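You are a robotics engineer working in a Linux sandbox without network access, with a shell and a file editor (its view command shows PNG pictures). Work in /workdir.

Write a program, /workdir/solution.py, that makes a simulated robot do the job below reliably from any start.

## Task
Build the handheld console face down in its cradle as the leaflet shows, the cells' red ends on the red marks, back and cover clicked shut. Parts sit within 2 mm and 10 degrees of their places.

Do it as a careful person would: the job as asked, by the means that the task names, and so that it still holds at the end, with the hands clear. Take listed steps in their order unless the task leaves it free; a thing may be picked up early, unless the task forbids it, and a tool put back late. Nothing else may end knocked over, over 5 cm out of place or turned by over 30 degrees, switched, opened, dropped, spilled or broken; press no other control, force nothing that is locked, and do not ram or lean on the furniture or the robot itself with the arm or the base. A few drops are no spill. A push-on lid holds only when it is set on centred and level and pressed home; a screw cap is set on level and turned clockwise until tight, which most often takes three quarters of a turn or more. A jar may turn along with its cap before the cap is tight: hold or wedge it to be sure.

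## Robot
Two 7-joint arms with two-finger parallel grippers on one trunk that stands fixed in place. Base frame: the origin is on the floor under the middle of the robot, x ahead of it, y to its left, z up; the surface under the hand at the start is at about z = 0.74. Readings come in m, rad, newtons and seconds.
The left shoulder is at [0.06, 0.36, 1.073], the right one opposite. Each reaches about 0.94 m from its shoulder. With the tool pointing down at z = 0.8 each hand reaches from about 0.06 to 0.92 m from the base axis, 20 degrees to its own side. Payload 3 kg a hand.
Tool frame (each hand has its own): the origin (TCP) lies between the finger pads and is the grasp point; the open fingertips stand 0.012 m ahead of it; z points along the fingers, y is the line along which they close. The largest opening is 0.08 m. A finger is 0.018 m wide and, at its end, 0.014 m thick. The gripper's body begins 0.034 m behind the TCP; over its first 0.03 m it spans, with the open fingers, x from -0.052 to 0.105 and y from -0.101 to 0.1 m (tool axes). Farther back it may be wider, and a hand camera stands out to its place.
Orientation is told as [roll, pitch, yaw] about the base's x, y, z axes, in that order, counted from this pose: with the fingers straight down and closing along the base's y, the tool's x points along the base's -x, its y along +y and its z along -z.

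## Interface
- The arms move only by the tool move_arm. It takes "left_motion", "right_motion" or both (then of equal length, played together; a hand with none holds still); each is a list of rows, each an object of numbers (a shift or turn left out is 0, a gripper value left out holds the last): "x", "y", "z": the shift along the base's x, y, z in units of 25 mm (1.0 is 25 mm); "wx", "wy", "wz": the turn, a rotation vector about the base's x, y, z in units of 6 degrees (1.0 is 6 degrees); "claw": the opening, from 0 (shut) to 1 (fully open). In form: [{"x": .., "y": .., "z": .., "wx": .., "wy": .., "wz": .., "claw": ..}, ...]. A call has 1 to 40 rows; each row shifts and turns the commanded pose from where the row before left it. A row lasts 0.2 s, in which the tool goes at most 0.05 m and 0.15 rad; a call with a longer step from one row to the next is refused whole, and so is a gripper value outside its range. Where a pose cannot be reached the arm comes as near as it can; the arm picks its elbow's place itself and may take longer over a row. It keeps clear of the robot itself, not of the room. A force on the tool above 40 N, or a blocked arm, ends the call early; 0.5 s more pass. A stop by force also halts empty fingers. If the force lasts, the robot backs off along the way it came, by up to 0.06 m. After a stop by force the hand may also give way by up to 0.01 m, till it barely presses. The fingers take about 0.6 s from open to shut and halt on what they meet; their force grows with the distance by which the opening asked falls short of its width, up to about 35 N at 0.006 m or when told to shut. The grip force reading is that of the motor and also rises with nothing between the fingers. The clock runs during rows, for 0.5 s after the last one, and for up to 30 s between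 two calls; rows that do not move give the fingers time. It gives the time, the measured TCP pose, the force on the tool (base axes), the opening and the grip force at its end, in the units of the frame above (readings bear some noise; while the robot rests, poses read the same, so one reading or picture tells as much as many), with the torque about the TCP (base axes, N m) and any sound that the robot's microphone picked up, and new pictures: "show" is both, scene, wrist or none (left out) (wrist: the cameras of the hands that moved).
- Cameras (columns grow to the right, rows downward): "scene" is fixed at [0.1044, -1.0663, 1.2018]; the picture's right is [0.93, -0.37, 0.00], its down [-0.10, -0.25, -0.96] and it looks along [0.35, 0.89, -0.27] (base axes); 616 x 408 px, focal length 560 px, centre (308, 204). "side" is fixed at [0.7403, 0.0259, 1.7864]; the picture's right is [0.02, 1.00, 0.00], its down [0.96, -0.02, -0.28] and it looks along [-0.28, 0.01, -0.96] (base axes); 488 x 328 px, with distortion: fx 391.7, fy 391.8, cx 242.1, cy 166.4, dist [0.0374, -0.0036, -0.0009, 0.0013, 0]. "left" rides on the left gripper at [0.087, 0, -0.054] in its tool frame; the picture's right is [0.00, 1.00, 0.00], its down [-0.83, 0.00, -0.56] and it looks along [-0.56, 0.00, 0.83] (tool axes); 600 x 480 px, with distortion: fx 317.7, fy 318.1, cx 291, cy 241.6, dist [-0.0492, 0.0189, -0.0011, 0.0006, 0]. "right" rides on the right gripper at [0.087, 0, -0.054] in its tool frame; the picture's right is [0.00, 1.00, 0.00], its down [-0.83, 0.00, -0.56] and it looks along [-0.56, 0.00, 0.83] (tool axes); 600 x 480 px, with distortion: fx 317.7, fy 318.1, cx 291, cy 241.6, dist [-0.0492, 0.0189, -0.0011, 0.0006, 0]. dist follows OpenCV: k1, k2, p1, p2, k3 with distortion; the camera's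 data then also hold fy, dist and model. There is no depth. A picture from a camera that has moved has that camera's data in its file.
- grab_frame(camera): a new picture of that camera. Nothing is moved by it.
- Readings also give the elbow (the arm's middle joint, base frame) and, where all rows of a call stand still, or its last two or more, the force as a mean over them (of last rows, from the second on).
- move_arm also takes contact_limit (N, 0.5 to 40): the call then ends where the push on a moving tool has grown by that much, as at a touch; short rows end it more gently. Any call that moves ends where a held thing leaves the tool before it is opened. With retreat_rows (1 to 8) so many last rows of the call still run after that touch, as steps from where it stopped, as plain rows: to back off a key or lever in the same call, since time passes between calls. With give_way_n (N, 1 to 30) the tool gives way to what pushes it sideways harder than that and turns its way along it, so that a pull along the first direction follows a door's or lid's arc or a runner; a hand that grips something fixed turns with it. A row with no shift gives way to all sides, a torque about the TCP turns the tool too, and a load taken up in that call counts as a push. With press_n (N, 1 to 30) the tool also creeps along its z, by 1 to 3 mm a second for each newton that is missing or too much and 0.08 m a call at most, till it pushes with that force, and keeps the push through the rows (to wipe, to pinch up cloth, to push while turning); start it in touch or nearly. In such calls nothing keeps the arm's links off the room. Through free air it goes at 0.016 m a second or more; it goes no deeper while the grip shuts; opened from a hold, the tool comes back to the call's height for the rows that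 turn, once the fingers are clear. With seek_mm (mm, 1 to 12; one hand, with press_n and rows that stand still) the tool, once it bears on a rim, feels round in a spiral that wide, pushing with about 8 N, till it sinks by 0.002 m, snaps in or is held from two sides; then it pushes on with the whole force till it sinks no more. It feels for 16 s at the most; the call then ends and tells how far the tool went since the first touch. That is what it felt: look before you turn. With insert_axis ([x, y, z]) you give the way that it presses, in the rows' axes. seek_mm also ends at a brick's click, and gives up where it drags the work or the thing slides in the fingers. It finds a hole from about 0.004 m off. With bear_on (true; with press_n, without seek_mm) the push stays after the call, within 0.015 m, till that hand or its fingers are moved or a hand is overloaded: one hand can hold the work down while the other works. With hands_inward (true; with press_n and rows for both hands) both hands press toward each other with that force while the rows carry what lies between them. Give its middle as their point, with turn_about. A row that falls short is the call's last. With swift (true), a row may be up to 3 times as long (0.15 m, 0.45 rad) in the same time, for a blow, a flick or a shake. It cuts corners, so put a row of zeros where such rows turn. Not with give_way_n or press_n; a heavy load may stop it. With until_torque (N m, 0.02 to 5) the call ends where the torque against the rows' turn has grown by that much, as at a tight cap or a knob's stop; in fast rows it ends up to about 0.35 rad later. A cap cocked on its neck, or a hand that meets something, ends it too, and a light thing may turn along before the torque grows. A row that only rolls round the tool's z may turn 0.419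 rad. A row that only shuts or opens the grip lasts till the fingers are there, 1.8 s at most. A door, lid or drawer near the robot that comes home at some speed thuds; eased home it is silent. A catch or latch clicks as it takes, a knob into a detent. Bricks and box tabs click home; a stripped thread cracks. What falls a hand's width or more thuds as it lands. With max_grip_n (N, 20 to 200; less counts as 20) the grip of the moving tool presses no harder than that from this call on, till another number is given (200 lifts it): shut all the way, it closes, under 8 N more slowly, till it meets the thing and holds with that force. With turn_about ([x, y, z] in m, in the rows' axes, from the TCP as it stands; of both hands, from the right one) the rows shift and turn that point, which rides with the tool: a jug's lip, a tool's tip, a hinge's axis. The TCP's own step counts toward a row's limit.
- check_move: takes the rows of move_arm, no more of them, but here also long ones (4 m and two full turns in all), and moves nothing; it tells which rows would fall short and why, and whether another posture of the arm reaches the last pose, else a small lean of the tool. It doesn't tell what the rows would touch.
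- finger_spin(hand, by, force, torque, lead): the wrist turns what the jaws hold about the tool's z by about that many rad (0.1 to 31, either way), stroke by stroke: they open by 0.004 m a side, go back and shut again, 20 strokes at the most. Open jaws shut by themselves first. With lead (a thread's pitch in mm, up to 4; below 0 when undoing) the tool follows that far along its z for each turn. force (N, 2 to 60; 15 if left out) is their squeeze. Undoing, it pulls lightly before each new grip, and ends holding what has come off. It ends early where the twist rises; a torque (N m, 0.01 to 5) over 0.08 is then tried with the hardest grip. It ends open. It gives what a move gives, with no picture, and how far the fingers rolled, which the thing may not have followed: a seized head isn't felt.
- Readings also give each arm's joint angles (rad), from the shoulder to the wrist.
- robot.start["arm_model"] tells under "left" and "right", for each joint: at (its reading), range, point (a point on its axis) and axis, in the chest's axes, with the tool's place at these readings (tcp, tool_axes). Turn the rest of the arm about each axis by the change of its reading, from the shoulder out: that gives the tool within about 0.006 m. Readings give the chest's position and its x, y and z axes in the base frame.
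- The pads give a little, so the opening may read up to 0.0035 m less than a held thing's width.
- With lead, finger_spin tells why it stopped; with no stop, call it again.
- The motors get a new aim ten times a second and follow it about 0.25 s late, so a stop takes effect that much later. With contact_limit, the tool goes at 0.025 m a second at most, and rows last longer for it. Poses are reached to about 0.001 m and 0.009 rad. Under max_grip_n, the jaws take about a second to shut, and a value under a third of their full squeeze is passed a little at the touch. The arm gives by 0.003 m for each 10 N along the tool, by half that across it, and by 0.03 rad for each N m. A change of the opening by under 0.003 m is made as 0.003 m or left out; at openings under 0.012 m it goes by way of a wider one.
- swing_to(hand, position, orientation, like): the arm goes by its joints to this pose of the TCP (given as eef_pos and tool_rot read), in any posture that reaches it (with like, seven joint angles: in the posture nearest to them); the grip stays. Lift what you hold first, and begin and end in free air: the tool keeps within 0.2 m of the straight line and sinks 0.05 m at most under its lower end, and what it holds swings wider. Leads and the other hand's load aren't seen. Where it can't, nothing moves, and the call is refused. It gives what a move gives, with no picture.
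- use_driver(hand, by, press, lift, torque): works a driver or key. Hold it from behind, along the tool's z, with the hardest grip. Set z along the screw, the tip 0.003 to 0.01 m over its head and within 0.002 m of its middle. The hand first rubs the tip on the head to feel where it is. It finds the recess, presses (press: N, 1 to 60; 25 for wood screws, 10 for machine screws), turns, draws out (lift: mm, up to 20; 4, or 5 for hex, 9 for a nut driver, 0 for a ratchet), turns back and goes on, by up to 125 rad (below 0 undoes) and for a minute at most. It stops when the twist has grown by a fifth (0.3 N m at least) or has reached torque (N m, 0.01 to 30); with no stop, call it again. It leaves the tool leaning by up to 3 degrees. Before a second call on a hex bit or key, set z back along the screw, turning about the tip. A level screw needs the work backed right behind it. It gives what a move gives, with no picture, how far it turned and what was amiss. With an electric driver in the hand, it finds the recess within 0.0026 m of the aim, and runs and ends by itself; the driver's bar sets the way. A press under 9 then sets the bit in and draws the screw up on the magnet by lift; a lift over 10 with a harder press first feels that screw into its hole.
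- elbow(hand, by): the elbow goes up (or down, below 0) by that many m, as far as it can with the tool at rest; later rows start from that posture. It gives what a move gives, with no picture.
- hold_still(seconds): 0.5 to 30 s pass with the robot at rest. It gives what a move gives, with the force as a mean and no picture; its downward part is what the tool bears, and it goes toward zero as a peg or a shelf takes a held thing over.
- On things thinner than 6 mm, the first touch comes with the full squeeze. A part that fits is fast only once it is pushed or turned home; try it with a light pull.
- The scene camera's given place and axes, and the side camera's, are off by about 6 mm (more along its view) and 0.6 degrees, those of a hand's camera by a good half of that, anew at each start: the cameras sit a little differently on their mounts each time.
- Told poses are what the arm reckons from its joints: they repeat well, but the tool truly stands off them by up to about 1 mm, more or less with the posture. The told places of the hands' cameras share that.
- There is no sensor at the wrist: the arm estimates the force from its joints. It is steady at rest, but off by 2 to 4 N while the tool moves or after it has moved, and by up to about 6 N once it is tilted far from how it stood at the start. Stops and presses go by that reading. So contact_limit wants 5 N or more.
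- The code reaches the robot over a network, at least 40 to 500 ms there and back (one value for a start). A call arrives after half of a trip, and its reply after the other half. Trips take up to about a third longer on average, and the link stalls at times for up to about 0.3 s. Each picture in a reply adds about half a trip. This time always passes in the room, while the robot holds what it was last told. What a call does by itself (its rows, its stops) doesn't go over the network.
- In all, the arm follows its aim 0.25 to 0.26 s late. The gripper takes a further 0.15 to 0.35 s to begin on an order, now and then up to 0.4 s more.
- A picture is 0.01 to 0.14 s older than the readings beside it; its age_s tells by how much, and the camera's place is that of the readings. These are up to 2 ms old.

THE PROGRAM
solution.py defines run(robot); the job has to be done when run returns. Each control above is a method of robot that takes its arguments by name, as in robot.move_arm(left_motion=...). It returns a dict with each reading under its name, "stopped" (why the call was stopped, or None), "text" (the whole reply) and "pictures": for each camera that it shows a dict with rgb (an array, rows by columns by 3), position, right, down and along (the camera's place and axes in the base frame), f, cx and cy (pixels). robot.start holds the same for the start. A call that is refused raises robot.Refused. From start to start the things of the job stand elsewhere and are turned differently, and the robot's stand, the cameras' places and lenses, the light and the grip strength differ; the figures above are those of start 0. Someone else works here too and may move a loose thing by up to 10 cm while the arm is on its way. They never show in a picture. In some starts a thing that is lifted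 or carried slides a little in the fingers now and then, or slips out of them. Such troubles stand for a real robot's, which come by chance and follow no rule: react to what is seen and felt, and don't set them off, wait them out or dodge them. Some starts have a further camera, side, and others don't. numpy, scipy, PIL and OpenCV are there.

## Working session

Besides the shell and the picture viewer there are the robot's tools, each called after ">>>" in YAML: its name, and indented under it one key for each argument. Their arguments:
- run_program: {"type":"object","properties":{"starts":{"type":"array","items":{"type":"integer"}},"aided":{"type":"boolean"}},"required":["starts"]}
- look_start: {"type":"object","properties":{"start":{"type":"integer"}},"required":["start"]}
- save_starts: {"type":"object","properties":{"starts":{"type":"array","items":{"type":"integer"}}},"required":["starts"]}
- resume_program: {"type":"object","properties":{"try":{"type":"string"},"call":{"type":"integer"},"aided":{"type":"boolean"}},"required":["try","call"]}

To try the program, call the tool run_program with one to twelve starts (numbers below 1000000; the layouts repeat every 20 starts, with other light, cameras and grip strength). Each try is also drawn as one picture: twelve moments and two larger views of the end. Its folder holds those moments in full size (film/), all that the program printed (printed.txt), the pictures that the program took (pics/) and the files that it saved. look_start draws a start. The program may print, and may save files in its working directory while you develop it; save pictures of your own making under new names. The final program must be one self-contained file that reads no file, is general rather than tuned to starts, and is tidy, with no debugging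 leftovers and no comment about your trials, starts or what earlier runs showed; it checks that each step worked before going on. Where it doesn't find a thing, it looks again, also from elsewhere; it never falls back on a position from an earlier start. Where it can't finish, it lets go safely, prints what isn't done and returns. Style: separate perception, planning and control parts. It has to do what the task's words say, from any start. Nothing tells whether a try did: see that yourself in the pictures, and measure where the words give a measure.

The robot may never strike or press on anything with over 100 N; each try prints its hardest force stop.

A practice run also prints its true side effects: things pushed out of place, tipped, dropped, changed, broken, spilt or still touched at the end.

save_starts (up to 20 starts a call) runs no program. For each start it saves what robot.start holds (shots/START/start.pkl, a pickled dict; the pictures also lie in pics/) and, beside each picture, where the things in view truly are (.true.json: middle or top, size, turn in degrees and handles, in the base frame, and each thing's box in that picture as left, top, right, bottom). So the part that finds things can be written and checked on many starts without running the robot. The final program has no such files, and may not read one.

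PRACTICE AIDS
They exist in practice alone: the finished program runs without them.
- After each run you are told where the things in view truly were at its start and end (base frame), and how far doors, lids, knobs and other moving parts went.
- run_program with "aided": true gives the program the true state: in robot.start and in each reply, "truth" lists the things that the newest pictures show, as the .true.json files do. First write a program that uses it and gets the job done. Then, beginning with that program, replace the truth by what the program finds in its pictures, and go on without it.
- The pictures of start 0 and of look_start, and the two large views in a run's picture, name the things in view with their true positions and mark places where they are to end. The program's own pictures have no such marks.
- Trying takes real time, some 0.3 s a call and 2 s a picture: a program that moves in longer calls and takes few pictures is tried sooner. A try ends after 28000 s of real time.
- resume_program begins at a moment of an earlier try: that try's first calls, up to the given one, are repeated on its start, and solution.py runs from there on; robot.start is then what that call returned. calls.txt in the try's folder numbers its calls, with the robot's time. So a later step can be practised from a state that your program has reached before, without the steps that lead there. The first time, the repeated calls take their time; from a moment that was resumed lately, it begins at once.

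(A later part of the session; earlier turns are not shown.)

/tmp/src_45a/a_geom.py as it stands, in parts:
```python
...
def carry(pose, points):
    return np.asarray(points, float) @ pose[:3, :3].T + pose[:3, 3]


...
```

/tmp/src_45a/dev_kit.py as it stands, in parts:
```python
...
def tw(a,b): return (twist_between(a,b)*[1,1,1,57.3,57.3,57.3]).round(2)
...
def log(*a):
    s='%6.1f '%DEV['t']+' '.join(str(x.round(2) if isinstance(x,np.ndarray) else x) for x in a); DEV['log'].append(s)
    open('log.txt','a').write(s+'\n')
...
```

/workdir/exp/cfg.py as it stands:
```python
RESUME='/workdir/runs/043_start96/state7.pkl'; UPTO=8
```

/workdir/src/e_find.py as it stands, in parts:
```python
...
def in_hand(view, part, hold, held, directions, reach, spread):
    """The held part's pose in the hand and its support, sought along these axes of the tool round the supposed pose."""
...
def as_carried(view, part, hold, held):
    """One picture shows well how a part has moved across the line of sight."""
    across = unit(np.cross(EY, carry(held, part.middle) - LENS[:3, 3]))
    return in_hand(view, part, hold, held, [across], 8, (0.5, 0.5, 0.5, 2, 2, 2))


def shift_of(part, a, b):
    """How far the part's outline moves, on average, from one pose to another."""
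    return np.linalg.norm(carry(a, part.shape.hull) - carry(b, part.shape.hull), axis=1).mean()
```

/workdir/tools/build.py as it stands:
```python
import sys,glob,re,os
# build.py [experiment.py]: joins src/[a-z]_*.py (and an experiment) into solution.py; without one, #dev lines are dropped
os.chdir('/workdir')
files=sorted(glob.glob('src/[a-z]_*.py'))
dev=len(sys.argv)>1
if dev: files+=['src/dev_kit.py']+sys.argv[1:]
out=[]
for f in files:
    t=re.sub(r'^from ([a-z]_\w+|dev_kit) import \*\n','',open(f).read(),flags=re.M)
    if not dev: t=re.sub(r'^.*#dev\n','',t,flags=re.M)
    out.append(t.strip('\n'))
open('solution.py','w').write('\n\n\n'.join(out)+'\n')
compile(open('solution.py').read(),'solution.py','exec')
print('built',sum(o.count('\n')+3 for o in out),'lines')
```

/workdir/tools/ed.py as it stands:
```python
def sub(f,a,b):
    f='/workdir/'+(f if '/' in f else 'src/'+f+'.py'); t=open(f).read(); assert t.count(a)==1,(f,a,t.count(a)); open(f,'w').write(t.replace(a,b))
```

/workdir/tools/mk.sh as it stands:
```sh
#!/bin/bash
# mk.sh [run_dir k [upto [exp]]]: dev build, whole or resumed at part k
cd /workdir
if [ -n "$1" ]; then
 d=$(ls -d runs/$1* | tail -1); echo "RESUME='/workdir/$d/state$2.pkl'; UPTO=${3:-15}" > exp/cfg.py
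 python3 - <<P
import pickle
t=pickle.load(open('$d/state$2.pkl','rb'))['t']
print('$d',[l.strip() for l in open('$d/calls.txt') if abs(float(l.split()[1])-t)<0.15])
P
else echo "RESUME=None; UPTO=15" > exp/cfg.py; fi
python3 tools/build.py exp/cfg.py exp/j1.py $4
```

```bash
cd /workdir/tools; cat > /tmp/e4.py <<'E'
from ed import sub
sub('e_find',"return in_hand(view, part, hold, held, [across], 8, (0.5, 0.5, 0.5, 2, 2, 2))","return in_hand(view, part, hold, held, [across], 5, (0.5, 0.5, 0.5, 2, 2, 2))")
sub('i_job',"        if shift_of(self.part, first_seen, seen) > 0.87 or shift_of(self.part, held, seen) > 1.4:","        if support < 0.1 or shift_of(self.part, first_seen, seen) > 0.87 or shift_of(self.part, held, seen) > 1.4:")
sub('i_job',"        return seen, as_carried(view, self.part, hold, seen)[0]\n","        held = seen if support > 0.1 else held\n        return held, as_carried(view, self.part, hold, held)[0]\n")
E
PYTHONPATH=. python3 /tmp/e4.py; cd ..; grep -h "settle" runs/043*/log.txt runs/031*/log.txt | awk '{print $3}' | sort -n | uniq -c; grep -B3 -A4 "settle 1[23]" runs/043*/log.txt | cut -c6-210
```

```text
    320 0
    171 1
     81 2
     68 3
     46 4
     33 5
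     29 6
     28 7
     30 8
     13 9
     12 10
     10 11
      4 12
      6 13
043_start76/log.txt- 247.5    gripped 11.9 of 13.0 17.1
043_start76/log.txt- 249.3    lifted [ 0.01 -0.04 -0.13 -0.17 -0.45 -0.  ] 0.60 11.9
043_start76/log.txt- 253.4    hover [ 0.04 -0.07  0.05  0.29  0.21  0.  ] 0.53 11.9
043_start76/log.txt: 269.9    settle 13 [-0.03 -0.25  0.36] [ 0.07  0.09 -0.05]
043_start76/log.txt- 270.8    hover [ 0.01  0.03 -0.02 -0.07 -0.09 -0.  ] 0.46 11.9
043_start76/log.txt- 270.8    down [ 0.1  -0.28  9.41  0.07  0.03 -0.05] [ 1.2 -2.4  1.4] entry 9.0 drop 9.0
043_start76/log.txt- 283.5    shell [-0.02 -0.26 -0.1  -0.   -0.04  0.22] 0.53
043_start76/log.txt- 283.5   CHECK [ 0.01 -0.01 -0.19] [-0.7  0.2 -0. ] 0.73 col 1.00 TRUE [ 0.2  0.1 -0.4] tilt 0

043_start78/log.txt-1651.6   plan SEAT left w 64 open 73 lean 5>0 yaw -54>0 drop 0.0 tcp [ 0.   0.  17.2]  
043_start78/log.txt-1661.0    shell [-0.51  0.09 -0.32  0.08  0.11 -0.12] 0.46
043_start78/log.txt-1665.9    refined [ 0.02 -0.04  0.01  0.    0.    0.1 ] 0.57
043_start78/log.txt:1687.2    settle 13 [ 0.19 -0.08  1.02] [ 0.03 -0.13 -0.17]
043_start78/log.txt-1689.2    gripped 64.0 of 64.0 18.4
043_start78/log.txt-1690.8    SHORT left [471.26 267.27 785.6 ] [-0.87 -0.18 -5.08 -0.27  1.13 -0.34] 4 [0.244, 0.298, -0.037, 2.67, -0.112, 0.101, -0.63]
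043_start78/log.txt-1697.7   SETBACK the part did not get where it should
043_start78/log.txt-1708.9   seen left [-163.4  177.8   -4.4] tilt 6 doubt 0.15 sup 0.63 worth 2.39 n3 TRUE [-0.6  1.   0.9] tilt 6

043_start84/log.txt- 657.5    gripped 61.2 of 62.0 19.4
043_start84/log.txt- 659.0    lifted [ 0.02 -0.15 -0.38  0.4  -0.27  0.01] 0.58 61.2
043_start84/log.txt- 662.3    hover [ 0.08  0.02 -0.04  0.03 -0.09  0.11] 0.61 61.2
043_start84/log.txt: 676.2    settle 12 [0.31 0.26 0.49] [ 0.19  0.27 -0.11]
043_start84/log.txt- 677.0    hover [-0.02  0.   -0.01 -0.04 -0.09  0.  ] 0.63 61.2
043_start84/log.txt- 677.0    down [ 0.48  0.21  4.32  0.19  0.27 -0.11] [-2.7 -1.   0.5] entry 3.8 drop 3.8
043_start84/log.txt- 689.1    shell [ 0.03 -0.07 -0.02  0.04  0.04  0.  ] 0.52
043_start84/log.txt- 689.1   CHECK [0.05 0.15 0.43] [ 0.1 -0.2 -0.1] 0.70 col 1.00 TRUE [-0.1  0.2 -0.2] tilt 0

043_start84/log.txt- 901.5    gripped 58.1 of 58.0 16.7
043_start84/log.txt- 903.0    lifted [-0.06 -0.13  0.49  0.03 -0.09  0.2 ] 0.37 58.1
043_start84/log.txt- 906.6    hover [ 0.09 -0.02  0.01 -0.03  0.17  0.  ] 0.44 58.1
043_start84/log.txt: 920.6    settle 12 [-0.11 -0.25 -0.15] [ 0.1  -0.3  -0.01]
043_start84/log.txt- 921.3    hover [ 0.18  0.07  0.25 -0.06  0.61 -0.03] 0.41 58.1
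043_start84/log.txt- 923.2    down [-0.05 -0.3   1.15  0.1  -0.3  -0.01] [-1.  -1.3  2.2] entry 8.7 drop 1.2
043_start84/log.txt- 934.8    shell [ 0.15 -0.13 -0.12  0.01 -0.03  0.24] 0.55
043_start84/log.txt- 934.8   CHECK [-0.56 -0.03  0.71] [ 0.1 -0.3  0.2] 0.54 col 0.88 TRUE [-0.2  0.3  1.6] tilt 0

043_start84/log.txt-1001.8    gripped 49.4 of 50.0 17.9
043_start84/log.txt-1003.3    lifted [ 0.02 -0.08 -0.83  0.19 -0.1  -0.31] 0.67 49.4
043_start84/log.txt-1012.3    hover [-0.31 -0.04  0.1  -0.14  0.62  0.35] 0.55 49.4
043_start84/log.txt:1027.3    settle 13 [-0.12  0.2  -0.58] [ 0.04 -0.17 -0.02]
043_start84/log.txt-1028.1    hover [-0.45  0.13 -0.35 -1.2   0.43  0.34] 0.61 49.4
043_start84/log.txt-1028.1    down [-0.27  0.19  7.36  0.04 -0.17 -0.02] [-1.5 -0.4  1.8] entry 8.0 drop 8.0
043_start84/log.txt-1038.8    shell [-0.32 -0.13 -0.58 -0.01 -0.09  0.28] 0.50
043_start84/log.txt-1038.8   CHECK [0.17 0.12 7.13] [-1.  -7.2 -0. ] 0.47 col 0.85 TRUE [0.3 0.3 7.3] tilt 7

043_start86/log.txt- 973.6   seen right [  4.6 -52.   12.4] tilt 17 doubt 0.12 sup 0.54 worth 4.90 n4 TRUE [-0.3 -0.  -0.3] tilt 17
043_start86/log.txt- 973.6   plan restage right w 34 open 38 lean 17>0 yaw 2>0 drop 0.6 tcp [-22.5   0.   11.8]  
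043_start86/log.txt- 990.2    refined [ 0.19  0.16 -0.    0.   -0.   -0.02] 0.45
043_start86/log.txt:1010.1    settle 13 [-0.01  0.1   0.82] [-0.1  -0.24  0.22]
043_start86/log.txt-1011.7    gripped 30.8 of 34.0 3.5
043_start86/log.txt-1013.2    SHORT right [571.9  40.  802. ] [-0.54 -1.03 -4.43 -0.37  0.   -0.2 ] -81 [0.593, 0.824, 0.101, 1.504, -0.134, 1.108, 0.724]
043_start86/log.txt-1021.2   SETBACK the part did not get where it should
043_start86/log.txt-1031.4   seen right [-110.4  -59.9   -6. ] tilt 0 doubt 0.04 sup 0.60 worth 5.93 n3 TRUE [ 0.  -0.2 -0. ] tilt 0
```

```bash
cd /workdir/tools; cat > /tmp/e5.py <<'E'
from ed import sub
sub('g_control','''        """Lands on the target again and again, till a point of the hand is within the slop (across, up) of its place."""
        for count in range(14):
            miss = carry(self.pose, point) - carry(target, point)
            if max(np.hypot(*miss[:2]) / slop[0], abs(miss[2]) / slop[1]) < 1 + max(0, count - 6) / 8:
                break
''','''        """Lands on the target till a point of the hand is within the slop (across, up) of its place, or the hand bears."""
        free = self.force[2]
        for count in range(14):
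            miss = carry(self.pose, point) - carry(target, point)
            close = max(np.hypot(*miss[:2]) / slop[0], abs(miss[2]) / slop[1]) < 1 + max(0, count - 6) / 8
            if close or miss[2] > 0 and self.force[2] > free + TOUCH_FORCE:
                break
''')
sub('g_control',"log('   settle', count, miss, tw(target, self.pose)[3:])  #dev","log('   settle', count, miss, tw(target, self.pose)[3:], '%.1f' % (self.force[2] - free), 'BEARS' * (not close))  #dev")
sub('g_control','''# ======================================================================


class Setback''','''# ======================================================================

GRIP_FORCE, TOUCH_FORCE, HARDEST_PRESS = 20, 7, 29


class Setback''')
sub('i_job','''TABLE_HEIGHT = 740.0
GRIP_FORCE, TOUCH_FORCE, HARDEST_PRESS = 20, 7, 29
''','''TABLE_HEIGHT = 740.0
''')
E
PYTHONPATH=. python3 /tmp/e5.py; cat lq.sh; cat lg.py; ./mk.sh; df -h /workdir | tail -1
```

```text
#!/bin/bash
# lq.sh RUN: only the log lines with something unusual
Q=1 python3 /workdir/tools/lg.py $1 | sed 's/ >> stopped in row [0-9]* (\(left\|right\) hand): contact/ c/g; s/ >> heard: snap/ snap/g; s/ | stopped in row [0-9]* (\(left\|right\) hand): contact//g; s/ >> stopped in row [0-9]* (\(left\|right\) hand): the held thing left the tool/ LEFT_TOOL/g; s/ \[peak MB [0-9]*\]//' | grep -vE "^[0-9.]+ [A-Z ]+:( seen\([^)]*\)| rest[LR] [0-9>]+ d[0-9.]+| SEAT[LR] [0-9>]+ d[0-9.]+| CHECK\([^)]*\)| SHELL\[[^]]*\]| REF\[[^]]*\]| c| snap| ok| settle13\([^)]*\)){1,9}$" | cut -c1-${2:-900}
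# lg.py RUNGLOB [from part]: short form of the logs
import sys,glob,re,os
QUIET=os.environ.get('Q')
for d in sorted(glob.glob('/workdir/runs/'+sys.argv[1]+'*')):
    print('==',d.split('/')[-1]); cur=''; on=len(sys.argv)<3
    for l in open(d+'/log.txt'):
        t,s=l[:7].strip(),l[7:].strip()
        if s.isupper() and not s.startswith(('SETB','CHECK','UNW','DROP')):
            if cur and on: print(cur)
            on=on or s.startswith(sys.argv[2].upper()); cur=t+' '+s[:9]+':'; continue
        n=[float(x) for x in re.findall(r'-?\d+\.?\d*',s)]
        if s.startswith('seen'):
            if n[3]>4 or n[5]<0.42: cur+=' seen(%.0f,%.0f,%.0f t%.0f s%.2f w%.1f)'%(*n[:4],n[5],n[6])
        elif s.startswith('plan'): w=s.split(); cur+=' '+w[1][:4]+w[2][0].upper()+' '+w[8]+' d'+w[12]+(' NOBOX' if 'nobox' in s else ' tight' if 'tight' in s else '')
        elif s.startswith('CHECK') and QUIET and abs(n[2])<0.9 and n[6]>0.3: cur+=' ok'
        elif s.startswith(('pressed','touched')) and QUIET: pass
        elif s.startswith('CHECK'): cur+=' CHECK(%.1f,%.1f,%.1f|%.0f,%.0f,%.0f|%.2f)'%tuple(n[:7])
        elif s.startswith('hover'):
            if max(map(abs,n[:3]))>0.55 or max(map(abs,n[3:6]))>2.5 or n[6]<0.2: cur+=' HOVER'+str(n[:7])
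        elif s.startswith('lifted'):
            if max(map(abs,n[:2]))>0.45 or abs(n[2])>2 or max(map(abs,n[3:6]))>2.5 or n[6]<0.25: cur+=' LIFT'+str(n[:7])
        elif s.startswith('refined'):
            if max(map(abs,n[:3]))>1.5 or n[6]<0.35: cur+=' REF'+str(n[:7])
        elif s.startswith('shell'):
            if max(map(abs,n[:3]))>1.5 or abs(n[5])>1 or n[6]<0.3: cur+=' SHELL'+str(n[:7])
        elif s.startswith('settle'):
            if n[0]>12: cur+=' settle%d(%.1f,%.1f,%.1f)'%tuple(n[:4])
        elif s.startswith('pressed'): cur+=' p%.0f@%.1f'%(n[0],n[3])
        elif s.startswith('touched'): cur+=' T@%.1f'%n[2]
        elif s.startswith(('gripped','down','touch ','then','left off','right shell','left shell','UNWIND','to ')): pass
        elif s.startswith('>>'): cur+=' >>'+re.sub(r'; the commanded.*?(\||$)','',s[2:]).replace('the force on the tool changed by as much as was asked','contact')[:110]
        else: cur+=' ['+s[:150]+']'
    print(cur)
built 2267 lines
/dev/vda        252G   24G   58G  29% /
```

>>> run_program:
  starts: [92,93,94,95,96,97,99,100,101,102,103,104]
  aided: true

```text
start 92: the program ran to its end; ended at 1278 s after 502 calls; force stops 0; side effects: none; picture: runs/046_start92/film.png
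truly, at the start (base frame, m): cross key middle [0.488, -0.009, 0.745], turned -169.0 degrees; round key middle [0.601, -0.365, 0.759], turned 101.0 degrees; round key middle [0.576, -0.146, 0.759], turned 144.0 degrees; start key strip middle [0.587, -0.067, 0.759], turned -133.0 degrees; shoulder key middle [0.564, -0.334, 0.759], turned -173.0 degrees; shoulder key middle [0.479, -0.36, 0.744], turned 94.0 degrees; rubber pad middle [0.672, -0.189, 0.764], turned -90.0 degrees; rubber pad middle [0.672, -0.289, 0.764], turned -90.0 degrees; screen module middle [0.757, -0.199, 0.764], turned -90.0 degrees; loudspeaker middle [0.718, -0.395, 0.744], turned -20.0 degrees; circuit board middle [0.642, 0.221, 0.767], turned -90.0 degrees; back shell middle [0.755, 0.22, 0.765], turned -90.0 degrees; penlight cell middle [0.546, 0.166, 0.766], turned -90.0 degrees; penlight cell middle [0.546, 0.076, 0.766], turned -90.0 degrees; cell cover middle [0.488, 0.163, 0.759], turned 161.0 degrees; patch lead middle [0.555, -0.506, 0.743]
truly, at the end (base frame, m): cross key middle [0.691, -0.063, 0.763], turned 89.0 degrees; start key strip middle [0.66, -0.008, 0.763], turned -90.0 degrees; shoulder key middle [0.726, 0.046, 0.768], turned -90.0 degrees; shoulder key middle [0.726, -0.062, 0.768], turned -90.0 degrees; rubber pad middle [0.691, -0.062, 0.77], turned -89.0 degrees; rubber pad middle [0.692, 0.046, 0.77], turned -89.0 degrees; screen module middle [0.695, -0.008, 0.766], turned -90.0 degrees; loudspeaker middle [0.663, 0.047, 0.767], turned 11.0 degrees; circuit board middle [0.687, -0.008, 0.778], turned -90.0 degrees; back shell middle [0.688, -0.008, 0.786], turned -90.0 degrees; penlight cell middle [0.697, -0.008, 0.793], turned -90.0 degrees;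 penlight cell middle [0.679, -0.008, 0.793], turned 90.0 degrees; cell cover middle [0.688, -0.008, 0.795], turned 90.0 degrees; patch lead middle [0.555, -0.506, 0.743]; patch lead middle [0.555, 0.483, 0.743]; patch lead middle [0.556, 0.551, 0.743]
The console is built.
15 parts, t 1278.0 setbacks 0

start 93: the program ran to its end; ended at 1538 s after 649 calls; force stops 0; side effects: none; picture: runs/046_start93/film.png
truly, at the start (base frame, m): cross key middle [0.534, 0.09, 0.745], turned 85.0 degrees; round key middle [0.595, -0.067, 0.759], turned 59.0 degrees; round key middle [0.67, -0.235, 0.759], turned 112.0 degrees; start key strip middle [0.555, -0.06, 0.759], turned -43.0 degrees; shoulder key middle [0.656, 0.062, 0.759], turned 80.0 degrees; shoulder key middle [0.539, -0.167, 0.745], turned 71.0 degrees; rubber pad middle [0.722, -0.089, 0.764], turned -90.0 degrees; rubber pad middle [0.722, -0.189, 0.764], turned -90.0 degrees; screen module middle [0.807, -0.099, 0.764], turned -90.0 degrees; loudspeaker middle [0.799, -0.258, 0.758], turned -166.0 degrees; circuit board middle [0.692, 0.321, 0.767], turned -90.0 degrees; back shell middle [0.785, 0.314, 0.765], turned -88.0 degrees; penlight cell middle [0.596, 0.266, 0.766], turned -90.0 degrees; penlight cell middle [0.596, 0.176, 0.766], turned -90.0 degrees; cell cover middle [0.651, 0.433, 0.763], turned -169.0 degrees; phono plug middle [0.698, -0.385, 0.746], turned -90.0 degrees
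truly, at the end (base frame, m): cross key middle [0.742, 0.037, 0.763], turned 91.0 degrees; start key strip middle [0.711, 0.091, 0.763], turned -90.0 degrees; shoulder key middle [0.777, 0.036, 0.768], turned -90.0 degrees; shoulder key middle [0.776, 0.144, 0.768], turned -90.0 degrees; rubber pad middle [0.742, 0.037, 0.77], turned -88.0 degrees; rubber pad middle [0.742, 0.145, 0.77], turned -89.0 degrees; screen module middle [0.745, 0.091, 0.766], turned -90.0 degrees; circuit board middle [0.737, 0.091, 0.778], turned -90.0 degrees; back shell middle [0.738, 0.091, 0.786], turned -90.0 degrees; penlight cell middle [0.729, 0.091, 0.793], turned 91.0 degrees; penlight cell middle [0.747, 0.091, 0.793], turned -89.0 degrees; cell cover middle [0.738, 0.091, 0.795], turned 90.0 degrees; patch lead middle [0.605, -0.475, 0.743]; patch lead middle [0.605, 0.583, 0.743]; patch lead middle [0.605, -0.406, 0.743]; patch lead middle [0.606, 0.651, 0.743]
The console is built.
15 parts, t 1537.6 setbacks 1

start 94: the program ran to its end; ended at 1473 s after 580 calls; force stops 0; side effects: none; picture: runs/046_start94/film.png
truly, at the start (base frame, m): cross key middle [0.491, 0.132, 0.759], turned 118.0 degrees; round key middle [0.411, -0.172, 0.759], turned -88.0 degrees; round key middle [0.434, -0.009, 0.759], turned -100.0 degrees; start key strip middle [0.486, -0.334, 0.744], turned 177.0 degrees; shoulder key middle [0.48, -0.05, 0.759], turned 93.0 degrees; shoulder key middle [0.413, 0.067, 0.759], turned 27.0 degrees; rubber pad middle [0.572, -0.139, 0.764], turned -90.0 degrees; rubber pad middle [0.572, -0.239, 0.764], turned -90.0 degrees; screen module middle [0.657, -0.149, 0.764], turned -90.0 degrees; loudspeaker middle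 [0.691, -0.262, 0.758], turned -69.0 degrees; circuit board middle [0.542, 0.271, 0.767], turned -90.0 degrees; back shell middle [0.636, 0.336, 0.765], turned -97.0 degrees; penlight cell middle [0.446, 0.216, 0.766], turned -90.0 degrees; penlight cell middle [0.446, 0.126, 0.766], turned -90.0 degrees; cell cover middle [0.395, 0.288, 0.761], turned 152.0 degrees; front shell middle [0.587, 0.041, 0.77], turned -90.0 degrees
truly, at the end (base frame, m): cross key middle [0.591, -0.013, 0.763], turned 180.0 degrees; start key strip middle [0.56, 0.041, 0.763], turned -91.0 degrees; shoulder key middle [0.626, -0.013, 0.768], turned -90.0 degrees; shoulder key middle [0.626, 0.095, 0.768], turned -90.0 degrees; rubber pad middle [0.591, -0.013, 0.77], turned -89.0 degrees; rubber pad middle [0.591, 0.095, 0.77], turned -89.0 degrees; screen module middle [0.595, 0.041, 0.766], turned -90.0 degrees; loudspeaker middle [0.563, 0.096, 0.767], turned -24.0 degrees; circuit board middle [0.587, 0.041, 0.778], turned -90.0 degrees; back shell middle [0.587, 0.041, 0.786], turned -90.0 degrees; penlight cell middle [0.578, 0.041, 0.793], turned 90.0 degrees; penlight cell middle [0.596, 0.041, 0.793], turned -90.0 degrees; cell cover middle [0.587, 0.041, 0.795], turned 90.0 degrees; patch lead middle [0.456, -0.525, 0.743]; patch lead middle [0.455, 0.533, 0.743]; patch lead middle [0.455, -0.456, 0.743]
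The console is built.
15 parts, t 1473.0 setbacks 2

start 95: the program ran to its end; ended at 1226 s after 504 calls; force stops 0; side effects: none; picture: runs/046_start95/film.png
truly, at the start (base frame, m): cross key middle [0.676, -0.289, 0.745], turned -17.0 degrees; round key middle [0.497, 0.127, 0.759], turned 107.0 degrees; round key middle [0.441, 0.135, 0.759], turned -178.0 degrees; start key strip middle [0.445, -0.007, 0.759], turned 100.0 degrees; shoulder key middle [0.44, -0.385, 0.744], turned -52.0 degrees; shoulder key middle [0.383, -0.055, 0.759], turned 7.0 degrees; rubber pad middle [0.522, -0.189, 0.764], turned -90.0 degrees; rubber pad middle [0.522, -0.289, 0.764], turned -90.0 degrees; screen module middle [0.607, -0.199, 0.764], turned -90.0 degrees; loudspeaker middle [0.566, -0.135, 0.758], turned 91.0 degrees; circuit board middle [0.492, 0.221, 0.767], turned -90.0 degrees; back shell middle [0.597, 0.221, 0.765], turned -90.0 degrees; penlight cell middle [0.396, 0.166, 0.766], turned -90.0 degrees; penlight cell middle [0.396, 0.076, 0.766], turned -90.0 degrees; cell cover middle [0.397, 0.35, 0.763], turned 0.0 degrees; handheld leaflet middle [0.774, 0.037, 0.873], turned -90.0 degrees
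truly, at the end (base frame, m): cross key middle [0.54, -0.063, 0.763], turned -1.0 degrees; round key middle [0.548, 0.054, 0.763], turned 107.0 degrees; round key middle [0.535, 0.038, 0.763], turned 168.0 degrees; start key strip middle [0.509, -0.008, 0.763], turned 90.0 degrees; shoulder key middle [0.575, 0.045, 0.768], turned -90.0 degrees; shoulder key middle [0.575, -0.063, 0.768], turned -90.0 degrees; rubber pad middle [0.54, -0.062, 0.77], turned -89.0 degrees; rubber pad middle [0.541, 0.046, 0.77], turned -89.0 degrees; screen module middle [0.544, -0.008, 0.766], turned -90.0 degrees; loudspeaker middle [0.512, 0.047, 0.767], turned 105.0 degrees; circuit board middle [0.537, -0.008, 0.778], turned -90.0 degrees; back shell middle [0.537, -0.008, 0.786], turned -90.0 degrees; penlight cell middle [0.528, -0.008, 0.793], turned 89.0 degrees; penlight cell middle [0.546, -0.008, 0.793], turned -90.0 degrees; cell cover middle [0.537, -0.008, 0.795], turned -90.0 degrees; patch lead middle [0.405, -0.506, 0.743]
The console is built.
15 parts, t 1225.5 setbacks 0

start 96: the program ran to its end; ended at 1388 s after 546 calls; force stops 0; side effects: none; picture: runs/046_start96/film.png
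truly, at the start (base frame, m): cross key middle [0.571, -0.296, 0.759], turned -28.0 degrees; round key middle [0.624, -0.191, 0.759], turned 133.0 degrees; round key middle [0.553, 0.01, 0.759], turned 123.0 degrees; start key strip middle [0.663, -0.207, 0.759], turned -117.0 degrees; shoulder key middle [0.659, 0.023, 0.759], turned -72.0 degrees; shoulder key middle [0.626, -0.056, 0.759], turned -82.0 degrees; rubber pad middle [0.722, -0.139, 0.764], turned -90.0 degrees; rubber pad middle [0.722, -0.239, 0.764], turned -90.0 degrees; screen module middle [0.807, -0.149, 0.764], turned -90.0 degrees; loudspeaker middle [0.813, -0.329, 0.744], turned 14.0 degrees; circuit board middle [0.692, 0.271, 0.767], turned -90.0 degrees; back shell middle [0.821, 0.326, 0.765], turned -4.0 degrees; penlight cell middle [0.596, 0.216, 0.766], turned -90.0 degrees; penlight cell middle [0.596, 0.126, 0.766], turned -90.0 degrees; cell cover middle [0.678, 0.396, 0.763], turned 35.0 degrees; patch lead middle [0.605, -0.456, 0.743]
truly, at the end (base frame, m): cross key middle [0.742, -0.014, 0.763], turned 1.0 degrees; round key middle [0.749, 0.102, 0.763], turned 149.0 degrees; round key middle [0.736, 0.087, 0.763], turned 139.0 degrees; start key strip middle [0.71, 0.04, 0.763], turned -90.0 degrees; shoulder key middle [0.776, 0.094, 0.768], turned -90.0 degrees; shoulder key middle [0.776, -0.014, 0.768], turned -90.0 degrees; rubber pad middle [0.741, -0.014, 0.77], turned -89.0 degrees; rubber pad middle [0.742, 0.094, 0.77], turned -89.0 degrees; screen module middle [0.746, 0.04, 0.766], turned -90.0 degrees; loudspeaker middle [0.713, 0.096, 0.767], turned 49.0 degrees; circuit board middle [0.738, 0.041, 0.778], turned -90.0 degrees; back shell middle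 [0.738, 0.041, 0.786], turned -90.0 degrees; penlight cell middle [0.729, 0.041, 0.793], turned 89.0 degrees; penlight cell middle [0.747, 0.041, 0.793], turned -90.0 degrees; cell cover middle [0.738, 0.041, 0.795], turned 90.0 degrees; patch lead middle [0.605, 0.533, 0.743]
The console is built.
15 parts, t 1387.5 setbacks 2

start 97: the program ran to its end; ended at 1147 s after 483 calls; force stops 0; side effects: none; picture: runs/046_start97/film.png
truly, at the start (base frame, m): cross key middle [0.506, -0.028, 0.759], turned 140.0 degrees; round key middle [0.465, 0.309, 0.759], turned -32.0 degrees; round key middle [0.459, 0.279, 0.759], turned 55.0 degrees; start key strip middle [0.509, -0.21, 0.759], turned -57.0 degrees; shoulder key middle [0.512, 0.124, 0.759], turned -46.0 degrees; shoulder key middle [0.435, -0.275, 0.744], turned 175.0 degrees; rubber pad middle [0.622, -0.089, 0.764], turned -90.0 degrees; rubber pad middle [0.622, -0.189, 0.764], turned -90.0 degrees; screen module middle [0.707, -0.099, 0.764], turned -90.0 degrees; loudspeaker middle [0.623, -0.265, 0.758], turned 52.0 degrees; circuit board middle [0.592, 0.321, 0.767], turned -90.0 degrees; back shell middle [0.697, 0.321, 0.765], turned -90.0 degrees; penlight cell middle [0.496, 0.266, 0.766], turned -90.0 degrees; penlight cell middle [0.496, 0.176, 0.766], turned -90.0 degrees; cell cover middle [0.473, 0.365, 0.763], turned 167.0 degrees; front shell middle [0.637, 0.091, 0.77], turned -90.0 degrees
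truly, at the end (base frame, m): cross key middle [0.641, 0.037, 0.763], turned 180.0 degrees; round key middle [0.649, 0.152, 0.763], turned -27.0 degrees; round key middle [0.636, 0.137, 0.763], turned 91.0 degrees; start key strip middle [0.61, 0.091, 0.763], turned -90.0 degrees; shoulder key middle [0.676, 0.036, 0.768], turned -91.0 degrees; rubber pad middle [0.641, 0.037, 0.77], turned -89.0 degrees; rubber pad middle [0.642, 0.145, 0.77], turned -89.0 degrees; screen module middle [0.645, 0.09, 0.766], turned -90.0 degrees; loudspeaker middle [0.613, 0.145, 0.767], turned 87.0 degrees; circuit board middle [0.638, 0.09, 0.778], turned -90.0 degrees; back shell middle [0.638, 0.091, 0.786], turned -90.0 degrees; penlight cell middle [0.628, 0.091, 0.793], turned 90.0 degrees; penlight cell middle [0.647, 0.091, 0.793], turned -90.0 degrees; cell cover middle [0.638, 0.091, 0.795], turned 90.0 degrees; patch lead middle [0.505, -0.475, 0.743]; patch lead middle [0.505, 0.583, 0.743]
The console is built.
15 parts, t 1147.1 setbacks 0

start 99: the program ran to its end; ended at 1489 s after 578 calls; force stops 0; side effects: none; picture: runs/046_start99/film.png
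truly, at the start (base frame, m): cross key middle [0.481, -0.192, 0.759], turned -146.0 degrees; round key middle [0.467, 0.064, 0.759], turned 150.0 degrees; round key middle [0.563, -0.166, 0.759], turned -40.0 degrees; start key strip middle [0.568, -0.059, 0.759], turned -118.0 degrees; shoulder key middle [0.579, -0.275, 0.759], turned -3.0 degrees; shoulder key middle [0.512, -0.364, 0.759], turned 88.0 degrees; rubber pad middle [0.622, -0.239, 0.764], turned -90.0 degrees; rubber pad middle [0.622, -0.339, 0.764], turned -90.0 degrees; screen module middle [0.707, -0.249, 0.764], turned -90.0 degrees; loudspeaker middle [0.617, -0.174, 0.758], turned -154.0 degrees; circuit board middle [0.592, 0.171, 0.767], turned -90.0 degrees; back shell middle [0.697, 0.171, 0.765], turned -90.0 degrees; penlight cell middle [0.496, 0.116, 0.766], turned -90.0 degrees; penlight cell middle [0.496, 0.026, 0.766], turned -90.0 degrees; cell cover middle [0.452, 0.281, 0.762], turned 138.0 degrees; phono plug middle [0.598, -0.535, 0.746], turned -90.0 degrees
truly, at the end (base frame, m): cross key middle [0.642, -0.114, 0.763], turned -179.0 degrees; start key strip middle [0.61, -0.06, 0.763], turned -89.0 degrees; shoulder key middle [0.677, -0.113, 0.768], turned -90.0 degrees; shoulder key middle [0.676, -0.005, 0.768], turned -90.0 degrees; rubber pad middle [0.642, -0.113, 0.77], turned -89.0 degrees; rubber pad middle [0.641, -0.005, 0.77], turned -88.0 degrees; screen module middle [0.646, -0.06, 0.766], turned -90.0 degrees; loudspeaker middle [0.613, -0.005, 0.767], turned -135.0 degrees; circuit board middle [0.637, -0.06, 0.778], turned -89.0 degrees; back shell middle [0.637, -0.059, 0.786], turned -90.0 degrees; penlight cell middle [0.629, -0.059, 0.793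], turned 90.0 degrees; penlight cell middle [0.647, -0.059, 0.793], turned -90.0 degrees; cell cover middle [0.637, -0.059, 0.795], turned -90.0 degrees; patch lead middle [0.506, 0.501, 0.743]; patch lead middle [0.505, -0.556, 0.743]; patch lead middle [0.505, 0.433, 0.743]
The console is built.
15 parts, t 1489.1 setbacks 1

start 100: the program ran to its end; ended at 1118 s after 471 calls; force stops 0; side effects: none; picture: runs/046_start100/film.png
truly, at the start (base frame, m): cross key middle [0.542, 0.172, 0.759], turned 98.0 degrees; round key middle [0.536, 0.009, 0.759], turned 164.0 degrees; round key middle [0.586, -0.245, 0.759], turned -174.0 degrees; start key strip middle [0.465, -0.06, 0.759], turned 94.0 degrees; shoulder key middle [0.534, -0.268, 0.759], turned -109.0 degrees; shoulder key middle [0.616, -0.293, 0.745], turned -167.0 degrees; rubber pad middle [0.622, -0.089, 0.764], turned -90.0 degrees; rubber pad middle [0.622, -0.189, 0.764], turned -90.0 degrees; screen module middle [0.707, -0.099, 0.764], turned -90.0 degrees; loudspeaker middle [0.715, -0.25, 0.758], turned -80.0 degrees; circuit board middle [0.592, 0.321, 0.767], turned -90.0 degrees; back shell middle [0.697, 0.321, 0.765], turned -90.0 degrees; penlight cell middle [0.496, 0.266, 0.766], turned -90.0 degrees; penlight cell middle [0.496, 0.176, 0.766], turned -90.0 degrees; cell cover middle [0.485, 0.432, 0.763], turned 68.0 degrees; phono plug middle [0.598, -0.385, 0.746], turned -90.0 degrees
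truly, at the end (base frame, m): cross key middle [0.642, 0.037, 0.763], turned 90.0 degrees; start key strip middle [0.611, 0.091, 0.763], turned 90.0 degrees; shoulder key middle [0.676, 0.145, 0.768], turned -90.0 degrees; shoulder key middle [0.676, 0.037, 0.768], turned -91.0 degrees; rubber pad middle [0.642, 0.037, 0.77], turned -89.0 degrees; rubber pad middle [0.642, 0.145, 0.77], turned -89.0 degrees; screen module middle [0.645, 0.091, 0.766], turned -90.0 degrees; circuit board middle [0.638, 0.091, 0.778], turned -90.0 degrees; back shell middle [0.638, 0.091, 0.786], turned -90.0 degrees; penlight cell middle [0.629, 0.091, 0.793], turned 90.0 degrees; penlight cell middle [0.647, 0.091, 0.793], turned -90.0 degrees; cell cover middle [0.638, 0.091, 0.795], turned 90.0 degrees; patch lead middle [0.505, -0.475, 0.743]; patch lead middle [0.505, 0.583, 0.743]; patch lead middle [0.505, -0.406, 0.743]; patch lead middle [0.506, 0.651, 0.743]
The console is built.
15 parts, t 1117.9 setbacks 0

start 101: the program ran to its end; ended at 1397 s after 528 calls; force stops 0; side effects: none; picture: runs/046_start101/film.png
truly, at the start (base frame, m): cross key middle [0.512, -0.396, 0.759], turned -167.0 degrees; round key middle [0.616, -0.04, 0.759], turned 13.0 degrees; round key middle [0.571, -0.392, 0.759], turned 82.0 degrees; start key strip middle [0.607, -0.149, 0.759], turned 141.0 degrees; shoulder key middle [0.599, -0.104, 0.759], turned 80.0 degrees; shoulder key middle [0.57, -0.304, 0.759], turned 51.0 degrees; rubber pad middle [0.672, -0.239, 0.764], turned -90.0 degrees; rubber pad middle [0.672, -0.339, 0.764], turned -90.0 degrees; screen module middle [0.757, -0.249, 0.764], turned -90.0 degrees; loudspeaker middle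 [0.831, -0.358, 0.744], turned 104.0 degrees; circuit board middle [0.642, 0.171, 0.767], turned -90.0 degrees; back shell middle [0.779, 0.232, 0.765], turned 13.0 degrees; penlight cell middle [0.546, 0.116, 0.766], turned -90.0 degrees; penlight cell middle [0.546, 0.026, 0.766], turned -90.0 degrees; cell cover middle [0.517, 0.274, 0.763], turned -117.0 degrees; front shell middle [0.687, -0.059, 0.77], turned -90.0 degrees
truly, at the end (base frame, m): cross key middle [0.692, -0.112, 0.763], turned 180.0 degrees; start key strip middle [0.66, -0.058, 0.763], turned 90.0 degrees; shoulder key middle [0.726, -0.004, 0.768], turned -90.0 degrees; shoulder key middle [0.726, -0.112, 0.768], turned -90.0 degrees; rubber pad middle [0.692, -0.112, 0.77], turned -89.0 degrees; rubber pad middle [0.692, -0.004, 0.77], turned -88.0 degrees; screen module middle [0.696, -0.059, 0.766], turned -90.0 degrees; loudspeaker middle [0.663, -0.003, 0.767], turned -150.0 degrees; circuit board middle [0.688, -0.058, 0.778], turned -90.0 degrees; back shell middle [0.688, -0.059, 0.786], turned -90.0 degrees; penlight cell middle [0.679, -0.059, 0.793], turned 91.0 degrees; penlight cell middle [0.697, -0.059, 0.793], turned -90.0 degrees; cell cover middle [0.688, -0.059, 0.795], turned -90.0 degrees; patch lead middle [0.556, 0.501, 0.743]; patch lead middle [0.555, -0.556, 0.743]; patch lead middle [0.555, 0.433, 0.743]
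The console is built.
15 parts, t 1396.8 setbacks 0

start 102: the program ran to its end; ended at 1535 s after 572 calls; force stops 0; side effects: none; picture: runs/046_start102/film.png
truly, at the start (base frame, m): cross key middle [0.676, -0.242, 0.745], turned -102.0 degrees; round key middle [0.54, -0.051, 0.745], turned -125.0 degrees; round key middle [0.582, 0.177, 0.759], turned 89.0 degrees; start key strip middle [0.56, -0.185, 0.759], turned -1.0 degrees; shoulder key middle [0.647, 0.107, 0.759], turned -154.0 degrees; shoulder key middle [0.639, -0.188, 0.759], turned -50.0 degrees; rubber pad middle [0.722, -0.039, 0.764], turned -90.0 degrees; rubber pad middle [0.722, -0.139, 0.764], turned -90.0 degrees; screen module middle [0.807, -0.049, 0.764], turned -90.0 degrees; loudspeaker middle [0.859, -0.094, 0.758], turned -139.0 degrees; circuit board middle [0.692, 0.371, 0.767], turned -90.0 degrees; back shell middle [0.825, 0.454, 0.765], turned 81.0 degrees; penlight cell middle [0.596, 0.316, 0.766], turned -90.0 degrees; penlight cell middle [0.596, 0.226, 0.766], turned -90.0 degrees; cell cover middle [0.561, 0.424, 0.763], turned 63.0 degrees; handheld project board middle [0.707, 0.141, 0.754], turned -90.0 degrees
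truly, at the end (base frame, m): cross key middle [0.742, 0.087, 0.763], turned -90.0 degrees; round key middle [0.748, 0.203, 0.763], turned -102.0 degrees; round key middle [0.735, 0.187, 0.763], turned 100.0 degrees; start key strip middle [0.71, 0.141, 0.763], turned 90.0 degrees; shoulder key middle [0.776, 0.195, 0.768], turned -90.0 degrees; shoulder key middle [0.776, 0.087, 0.768], turned -89.0 degrees; rubber pad middle [0.741, 0.087, 0.77], turned -88.0 degrees; rubber pad middle [0.742, 0.195, 0.77], turned -89.0 degrees; screen module middle [0.745, 0.141, 0.766], turned -90.0 degrees; loudspeaker middle [0.712, 0.196, 0.767], turned -109.0 degrees; circuit board middle [0.737, 0.141, 0.778], turned -90.0 degrees; back shell middle [0.737, 0.141, 0.786], turned -90.0 degrees; penlight cell middle [0.729, 0.141, 0.793], turned 90.0 degrees; penlight cell middle [0.746, 0.141, 0.793], turned -90.0 degrees; cell cover middle [0.737, 0.141, 0.795], turned 90.0 degrees; patch lead middle [0.605, -0.425, 0.743]
The console is built.
15 parts, t 1534.8 setbacks 2

start 103: the program ran to its end; ended at 1580 s after 609 calls; force stops 0; side effects: none; picture: runs/046_start103/film.png
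truly, at the start (base frame, m): cross key middle [0.511, 0.033, 0.759], turned -160.0 degrees; round key middle [0.542, -0.067, 0.759], turned 14.0 degrees; round key middle [0.391, 0.25, 0.746], turned 143.0 degrees; start key strip middle [0.392, -0.285, 0.744], turned 85.0 degrees; shoulder key middle [0.391, -0.166, 0.753], turned -171.0 degrees; shoulder key middle [0.455, -0.333, 0.745], turned 0.0 degrees; rubber pad middle [0.572, -0.139, 0.764], turned -90.0 degrees; rubber pad middle [0.572, -0.239, 0.764], turned -90.0 degrees; screen module middle [0.657, -0.149, 0.764], turned -90.0 degrees; loudspeaker middle [0.703, -0.259, 0.758], turned 7.0 degrees; circuit board middle [0.542, 0.271, 0.767], turned -90.0 degrees; back shell middle [0.663, 0.369, 0.765], turned 95.0 degrees; penlight cell middle [0.446, 0.216, 0.766], turned -90.0 degrees; penlight cell middle [0.446, 0.126, 0.766], turned -90.0 degrees; cell cover middle [0.406, 0.385, 0.757], turned 56.0 degrees; phono plug middle [0.549, -0.435, 0.746], turned -90.0 degrees
truly, at the end (base frame, m): cross key middle [0.592, -0.013, 0.763], turned -90.0 degrees; round key middle [0.599, 0.103, 0.763], turned 22.0 degrees; round key middle [0.586, 0.087, 0.763], turned 54.0 degrees; start key strip middle [0.561, 0.041, 0.763], turned 90.0 degrees; shoulder key middle [0.626, -0.013, 0.768], turned -90.0 degrees; shoulder key middle [0.627, 0.095, 0.768], turned -90.0 degrees; rubber pad middle [0.591, -0.013, 0.77], turned -89.0 degrees; rubber pad middle [0.592, 0.095, 0.77], turned -89.0 degrees; screen module middle [0.595, 0.04, 0.766], turned -90.0 degrees; loudspeaker middle [0.563, 0.096, 0.767], turned 44.0 degrees; circuit board middle [0.587, 0.041, 0.778], turned -90.0 degrees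; back shell middle [0.588, 0.041, 0.786], turned -90.0 degrees; penlight cell middle [0.579, 0.041, 0.793], turned 90.0 degrees; penlight cell middle [0.597, 0.041, 0.793], turned -90.0 degrees; cell cover middle [0.588, 0.041, 0.795], turned 90.0 degrees; patch lead middle [0.455, 0.533, 0.743]
The console is built.
15 parts, t 1580.2 setbacks 3

start 104: the program ran to its end; ended at 1539 s after 561 calls; force stops 0; side effects: none; picture: runs/046_start104/film.png
truly, at the start (base frame, m): cross key middle [0.462, -0.036, 0.759], turned 87.0 degrees; round key middle [0.544, -0.139, 0.759], turned 67.0 degrees; round key middle [0.499, -0.144, 0.759], turned 165.0 degrees; start key strip middle [0.604, -0.141, 0.759], turned 162.0 degrees; shoulder key middle [0.57, -0.397, 0.745], turned 148.0 degrees; shoulder key middle [0.524, -0.244, 0.759], turned 94.0 degrees; rubber pad middle [0.622, -0.189, 0.764], turned -90.0 degrees; rubber pad middle [0.622, -0.289, 0.764], turned -90.0 degrees; screen module middle [0.707, -0.199, 0.764], turned -90.0 degrees; loudspeaker middle [0.697, -0.355, 0.758], turned 104.0 degrees; circuit board middle [0.592, 0.221, 0.767], turned -90.0 degrees; back shell middle [0.697, 0.221, 0.765], turned -90.0 degrees; penlight cell middle [0.496, 0.166, 0.766], turned -90.0 degrees; penlight cell middle [0.496, 0.076, 0.766], turned -90.0 degrees; cell cover middle [0.588, 0.356, 0.761], turned 166.0 degrees; front shell middle [0.637, -0.009, 0.77], turned -90.0 degrees
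truly, at the end (base frame, m): cross key middle [0.641, -0.064, 0.763], turned 90.0 degrees; start key strip middle [0.611, -0.009, 0.763], turned 90.0 degrees; shoulder key middle [0.677, -0.064, 0.768], turned -90.0 degrees; shoulder key middle [0.676, 0.044, 0.768], turned -90.0 degrees; rubber pad middle [0.642, -0.064, 0.77], turned -88.0 degrees; rubber pad middle [0.642, 0.044, 0.77], turned -88.0 degrees; screen module middle [0.645, -0.01, 0.766], turned -90.0 degrees; loudspeaker middle [0.613, 0.046, 0.767], turned 138.0 degrees; circuit board middle [0.638, -0.01, 0.778], turned -90.0 degrees; back shell middle [0.638, -0.01, 0.786], turned -90.0 degrees; penlight cell middle [0.629, -0.01, 0.793], turned 90.0 degrees; penlight cell middle [0.647, -0.01, 0.793], turned -89.0 degrees; cell cover middle [0.638, -0.01, 0.795], turned 90.0 degrees; patch lead middle [0.505, -0.506, 0.743]; patch lead middle [0.505, 0.483, 0.743]; patch lead middle [0.506, 0.551, 0.743]
The console is built.
15 parts, t 1539.3 setbacks 2
```

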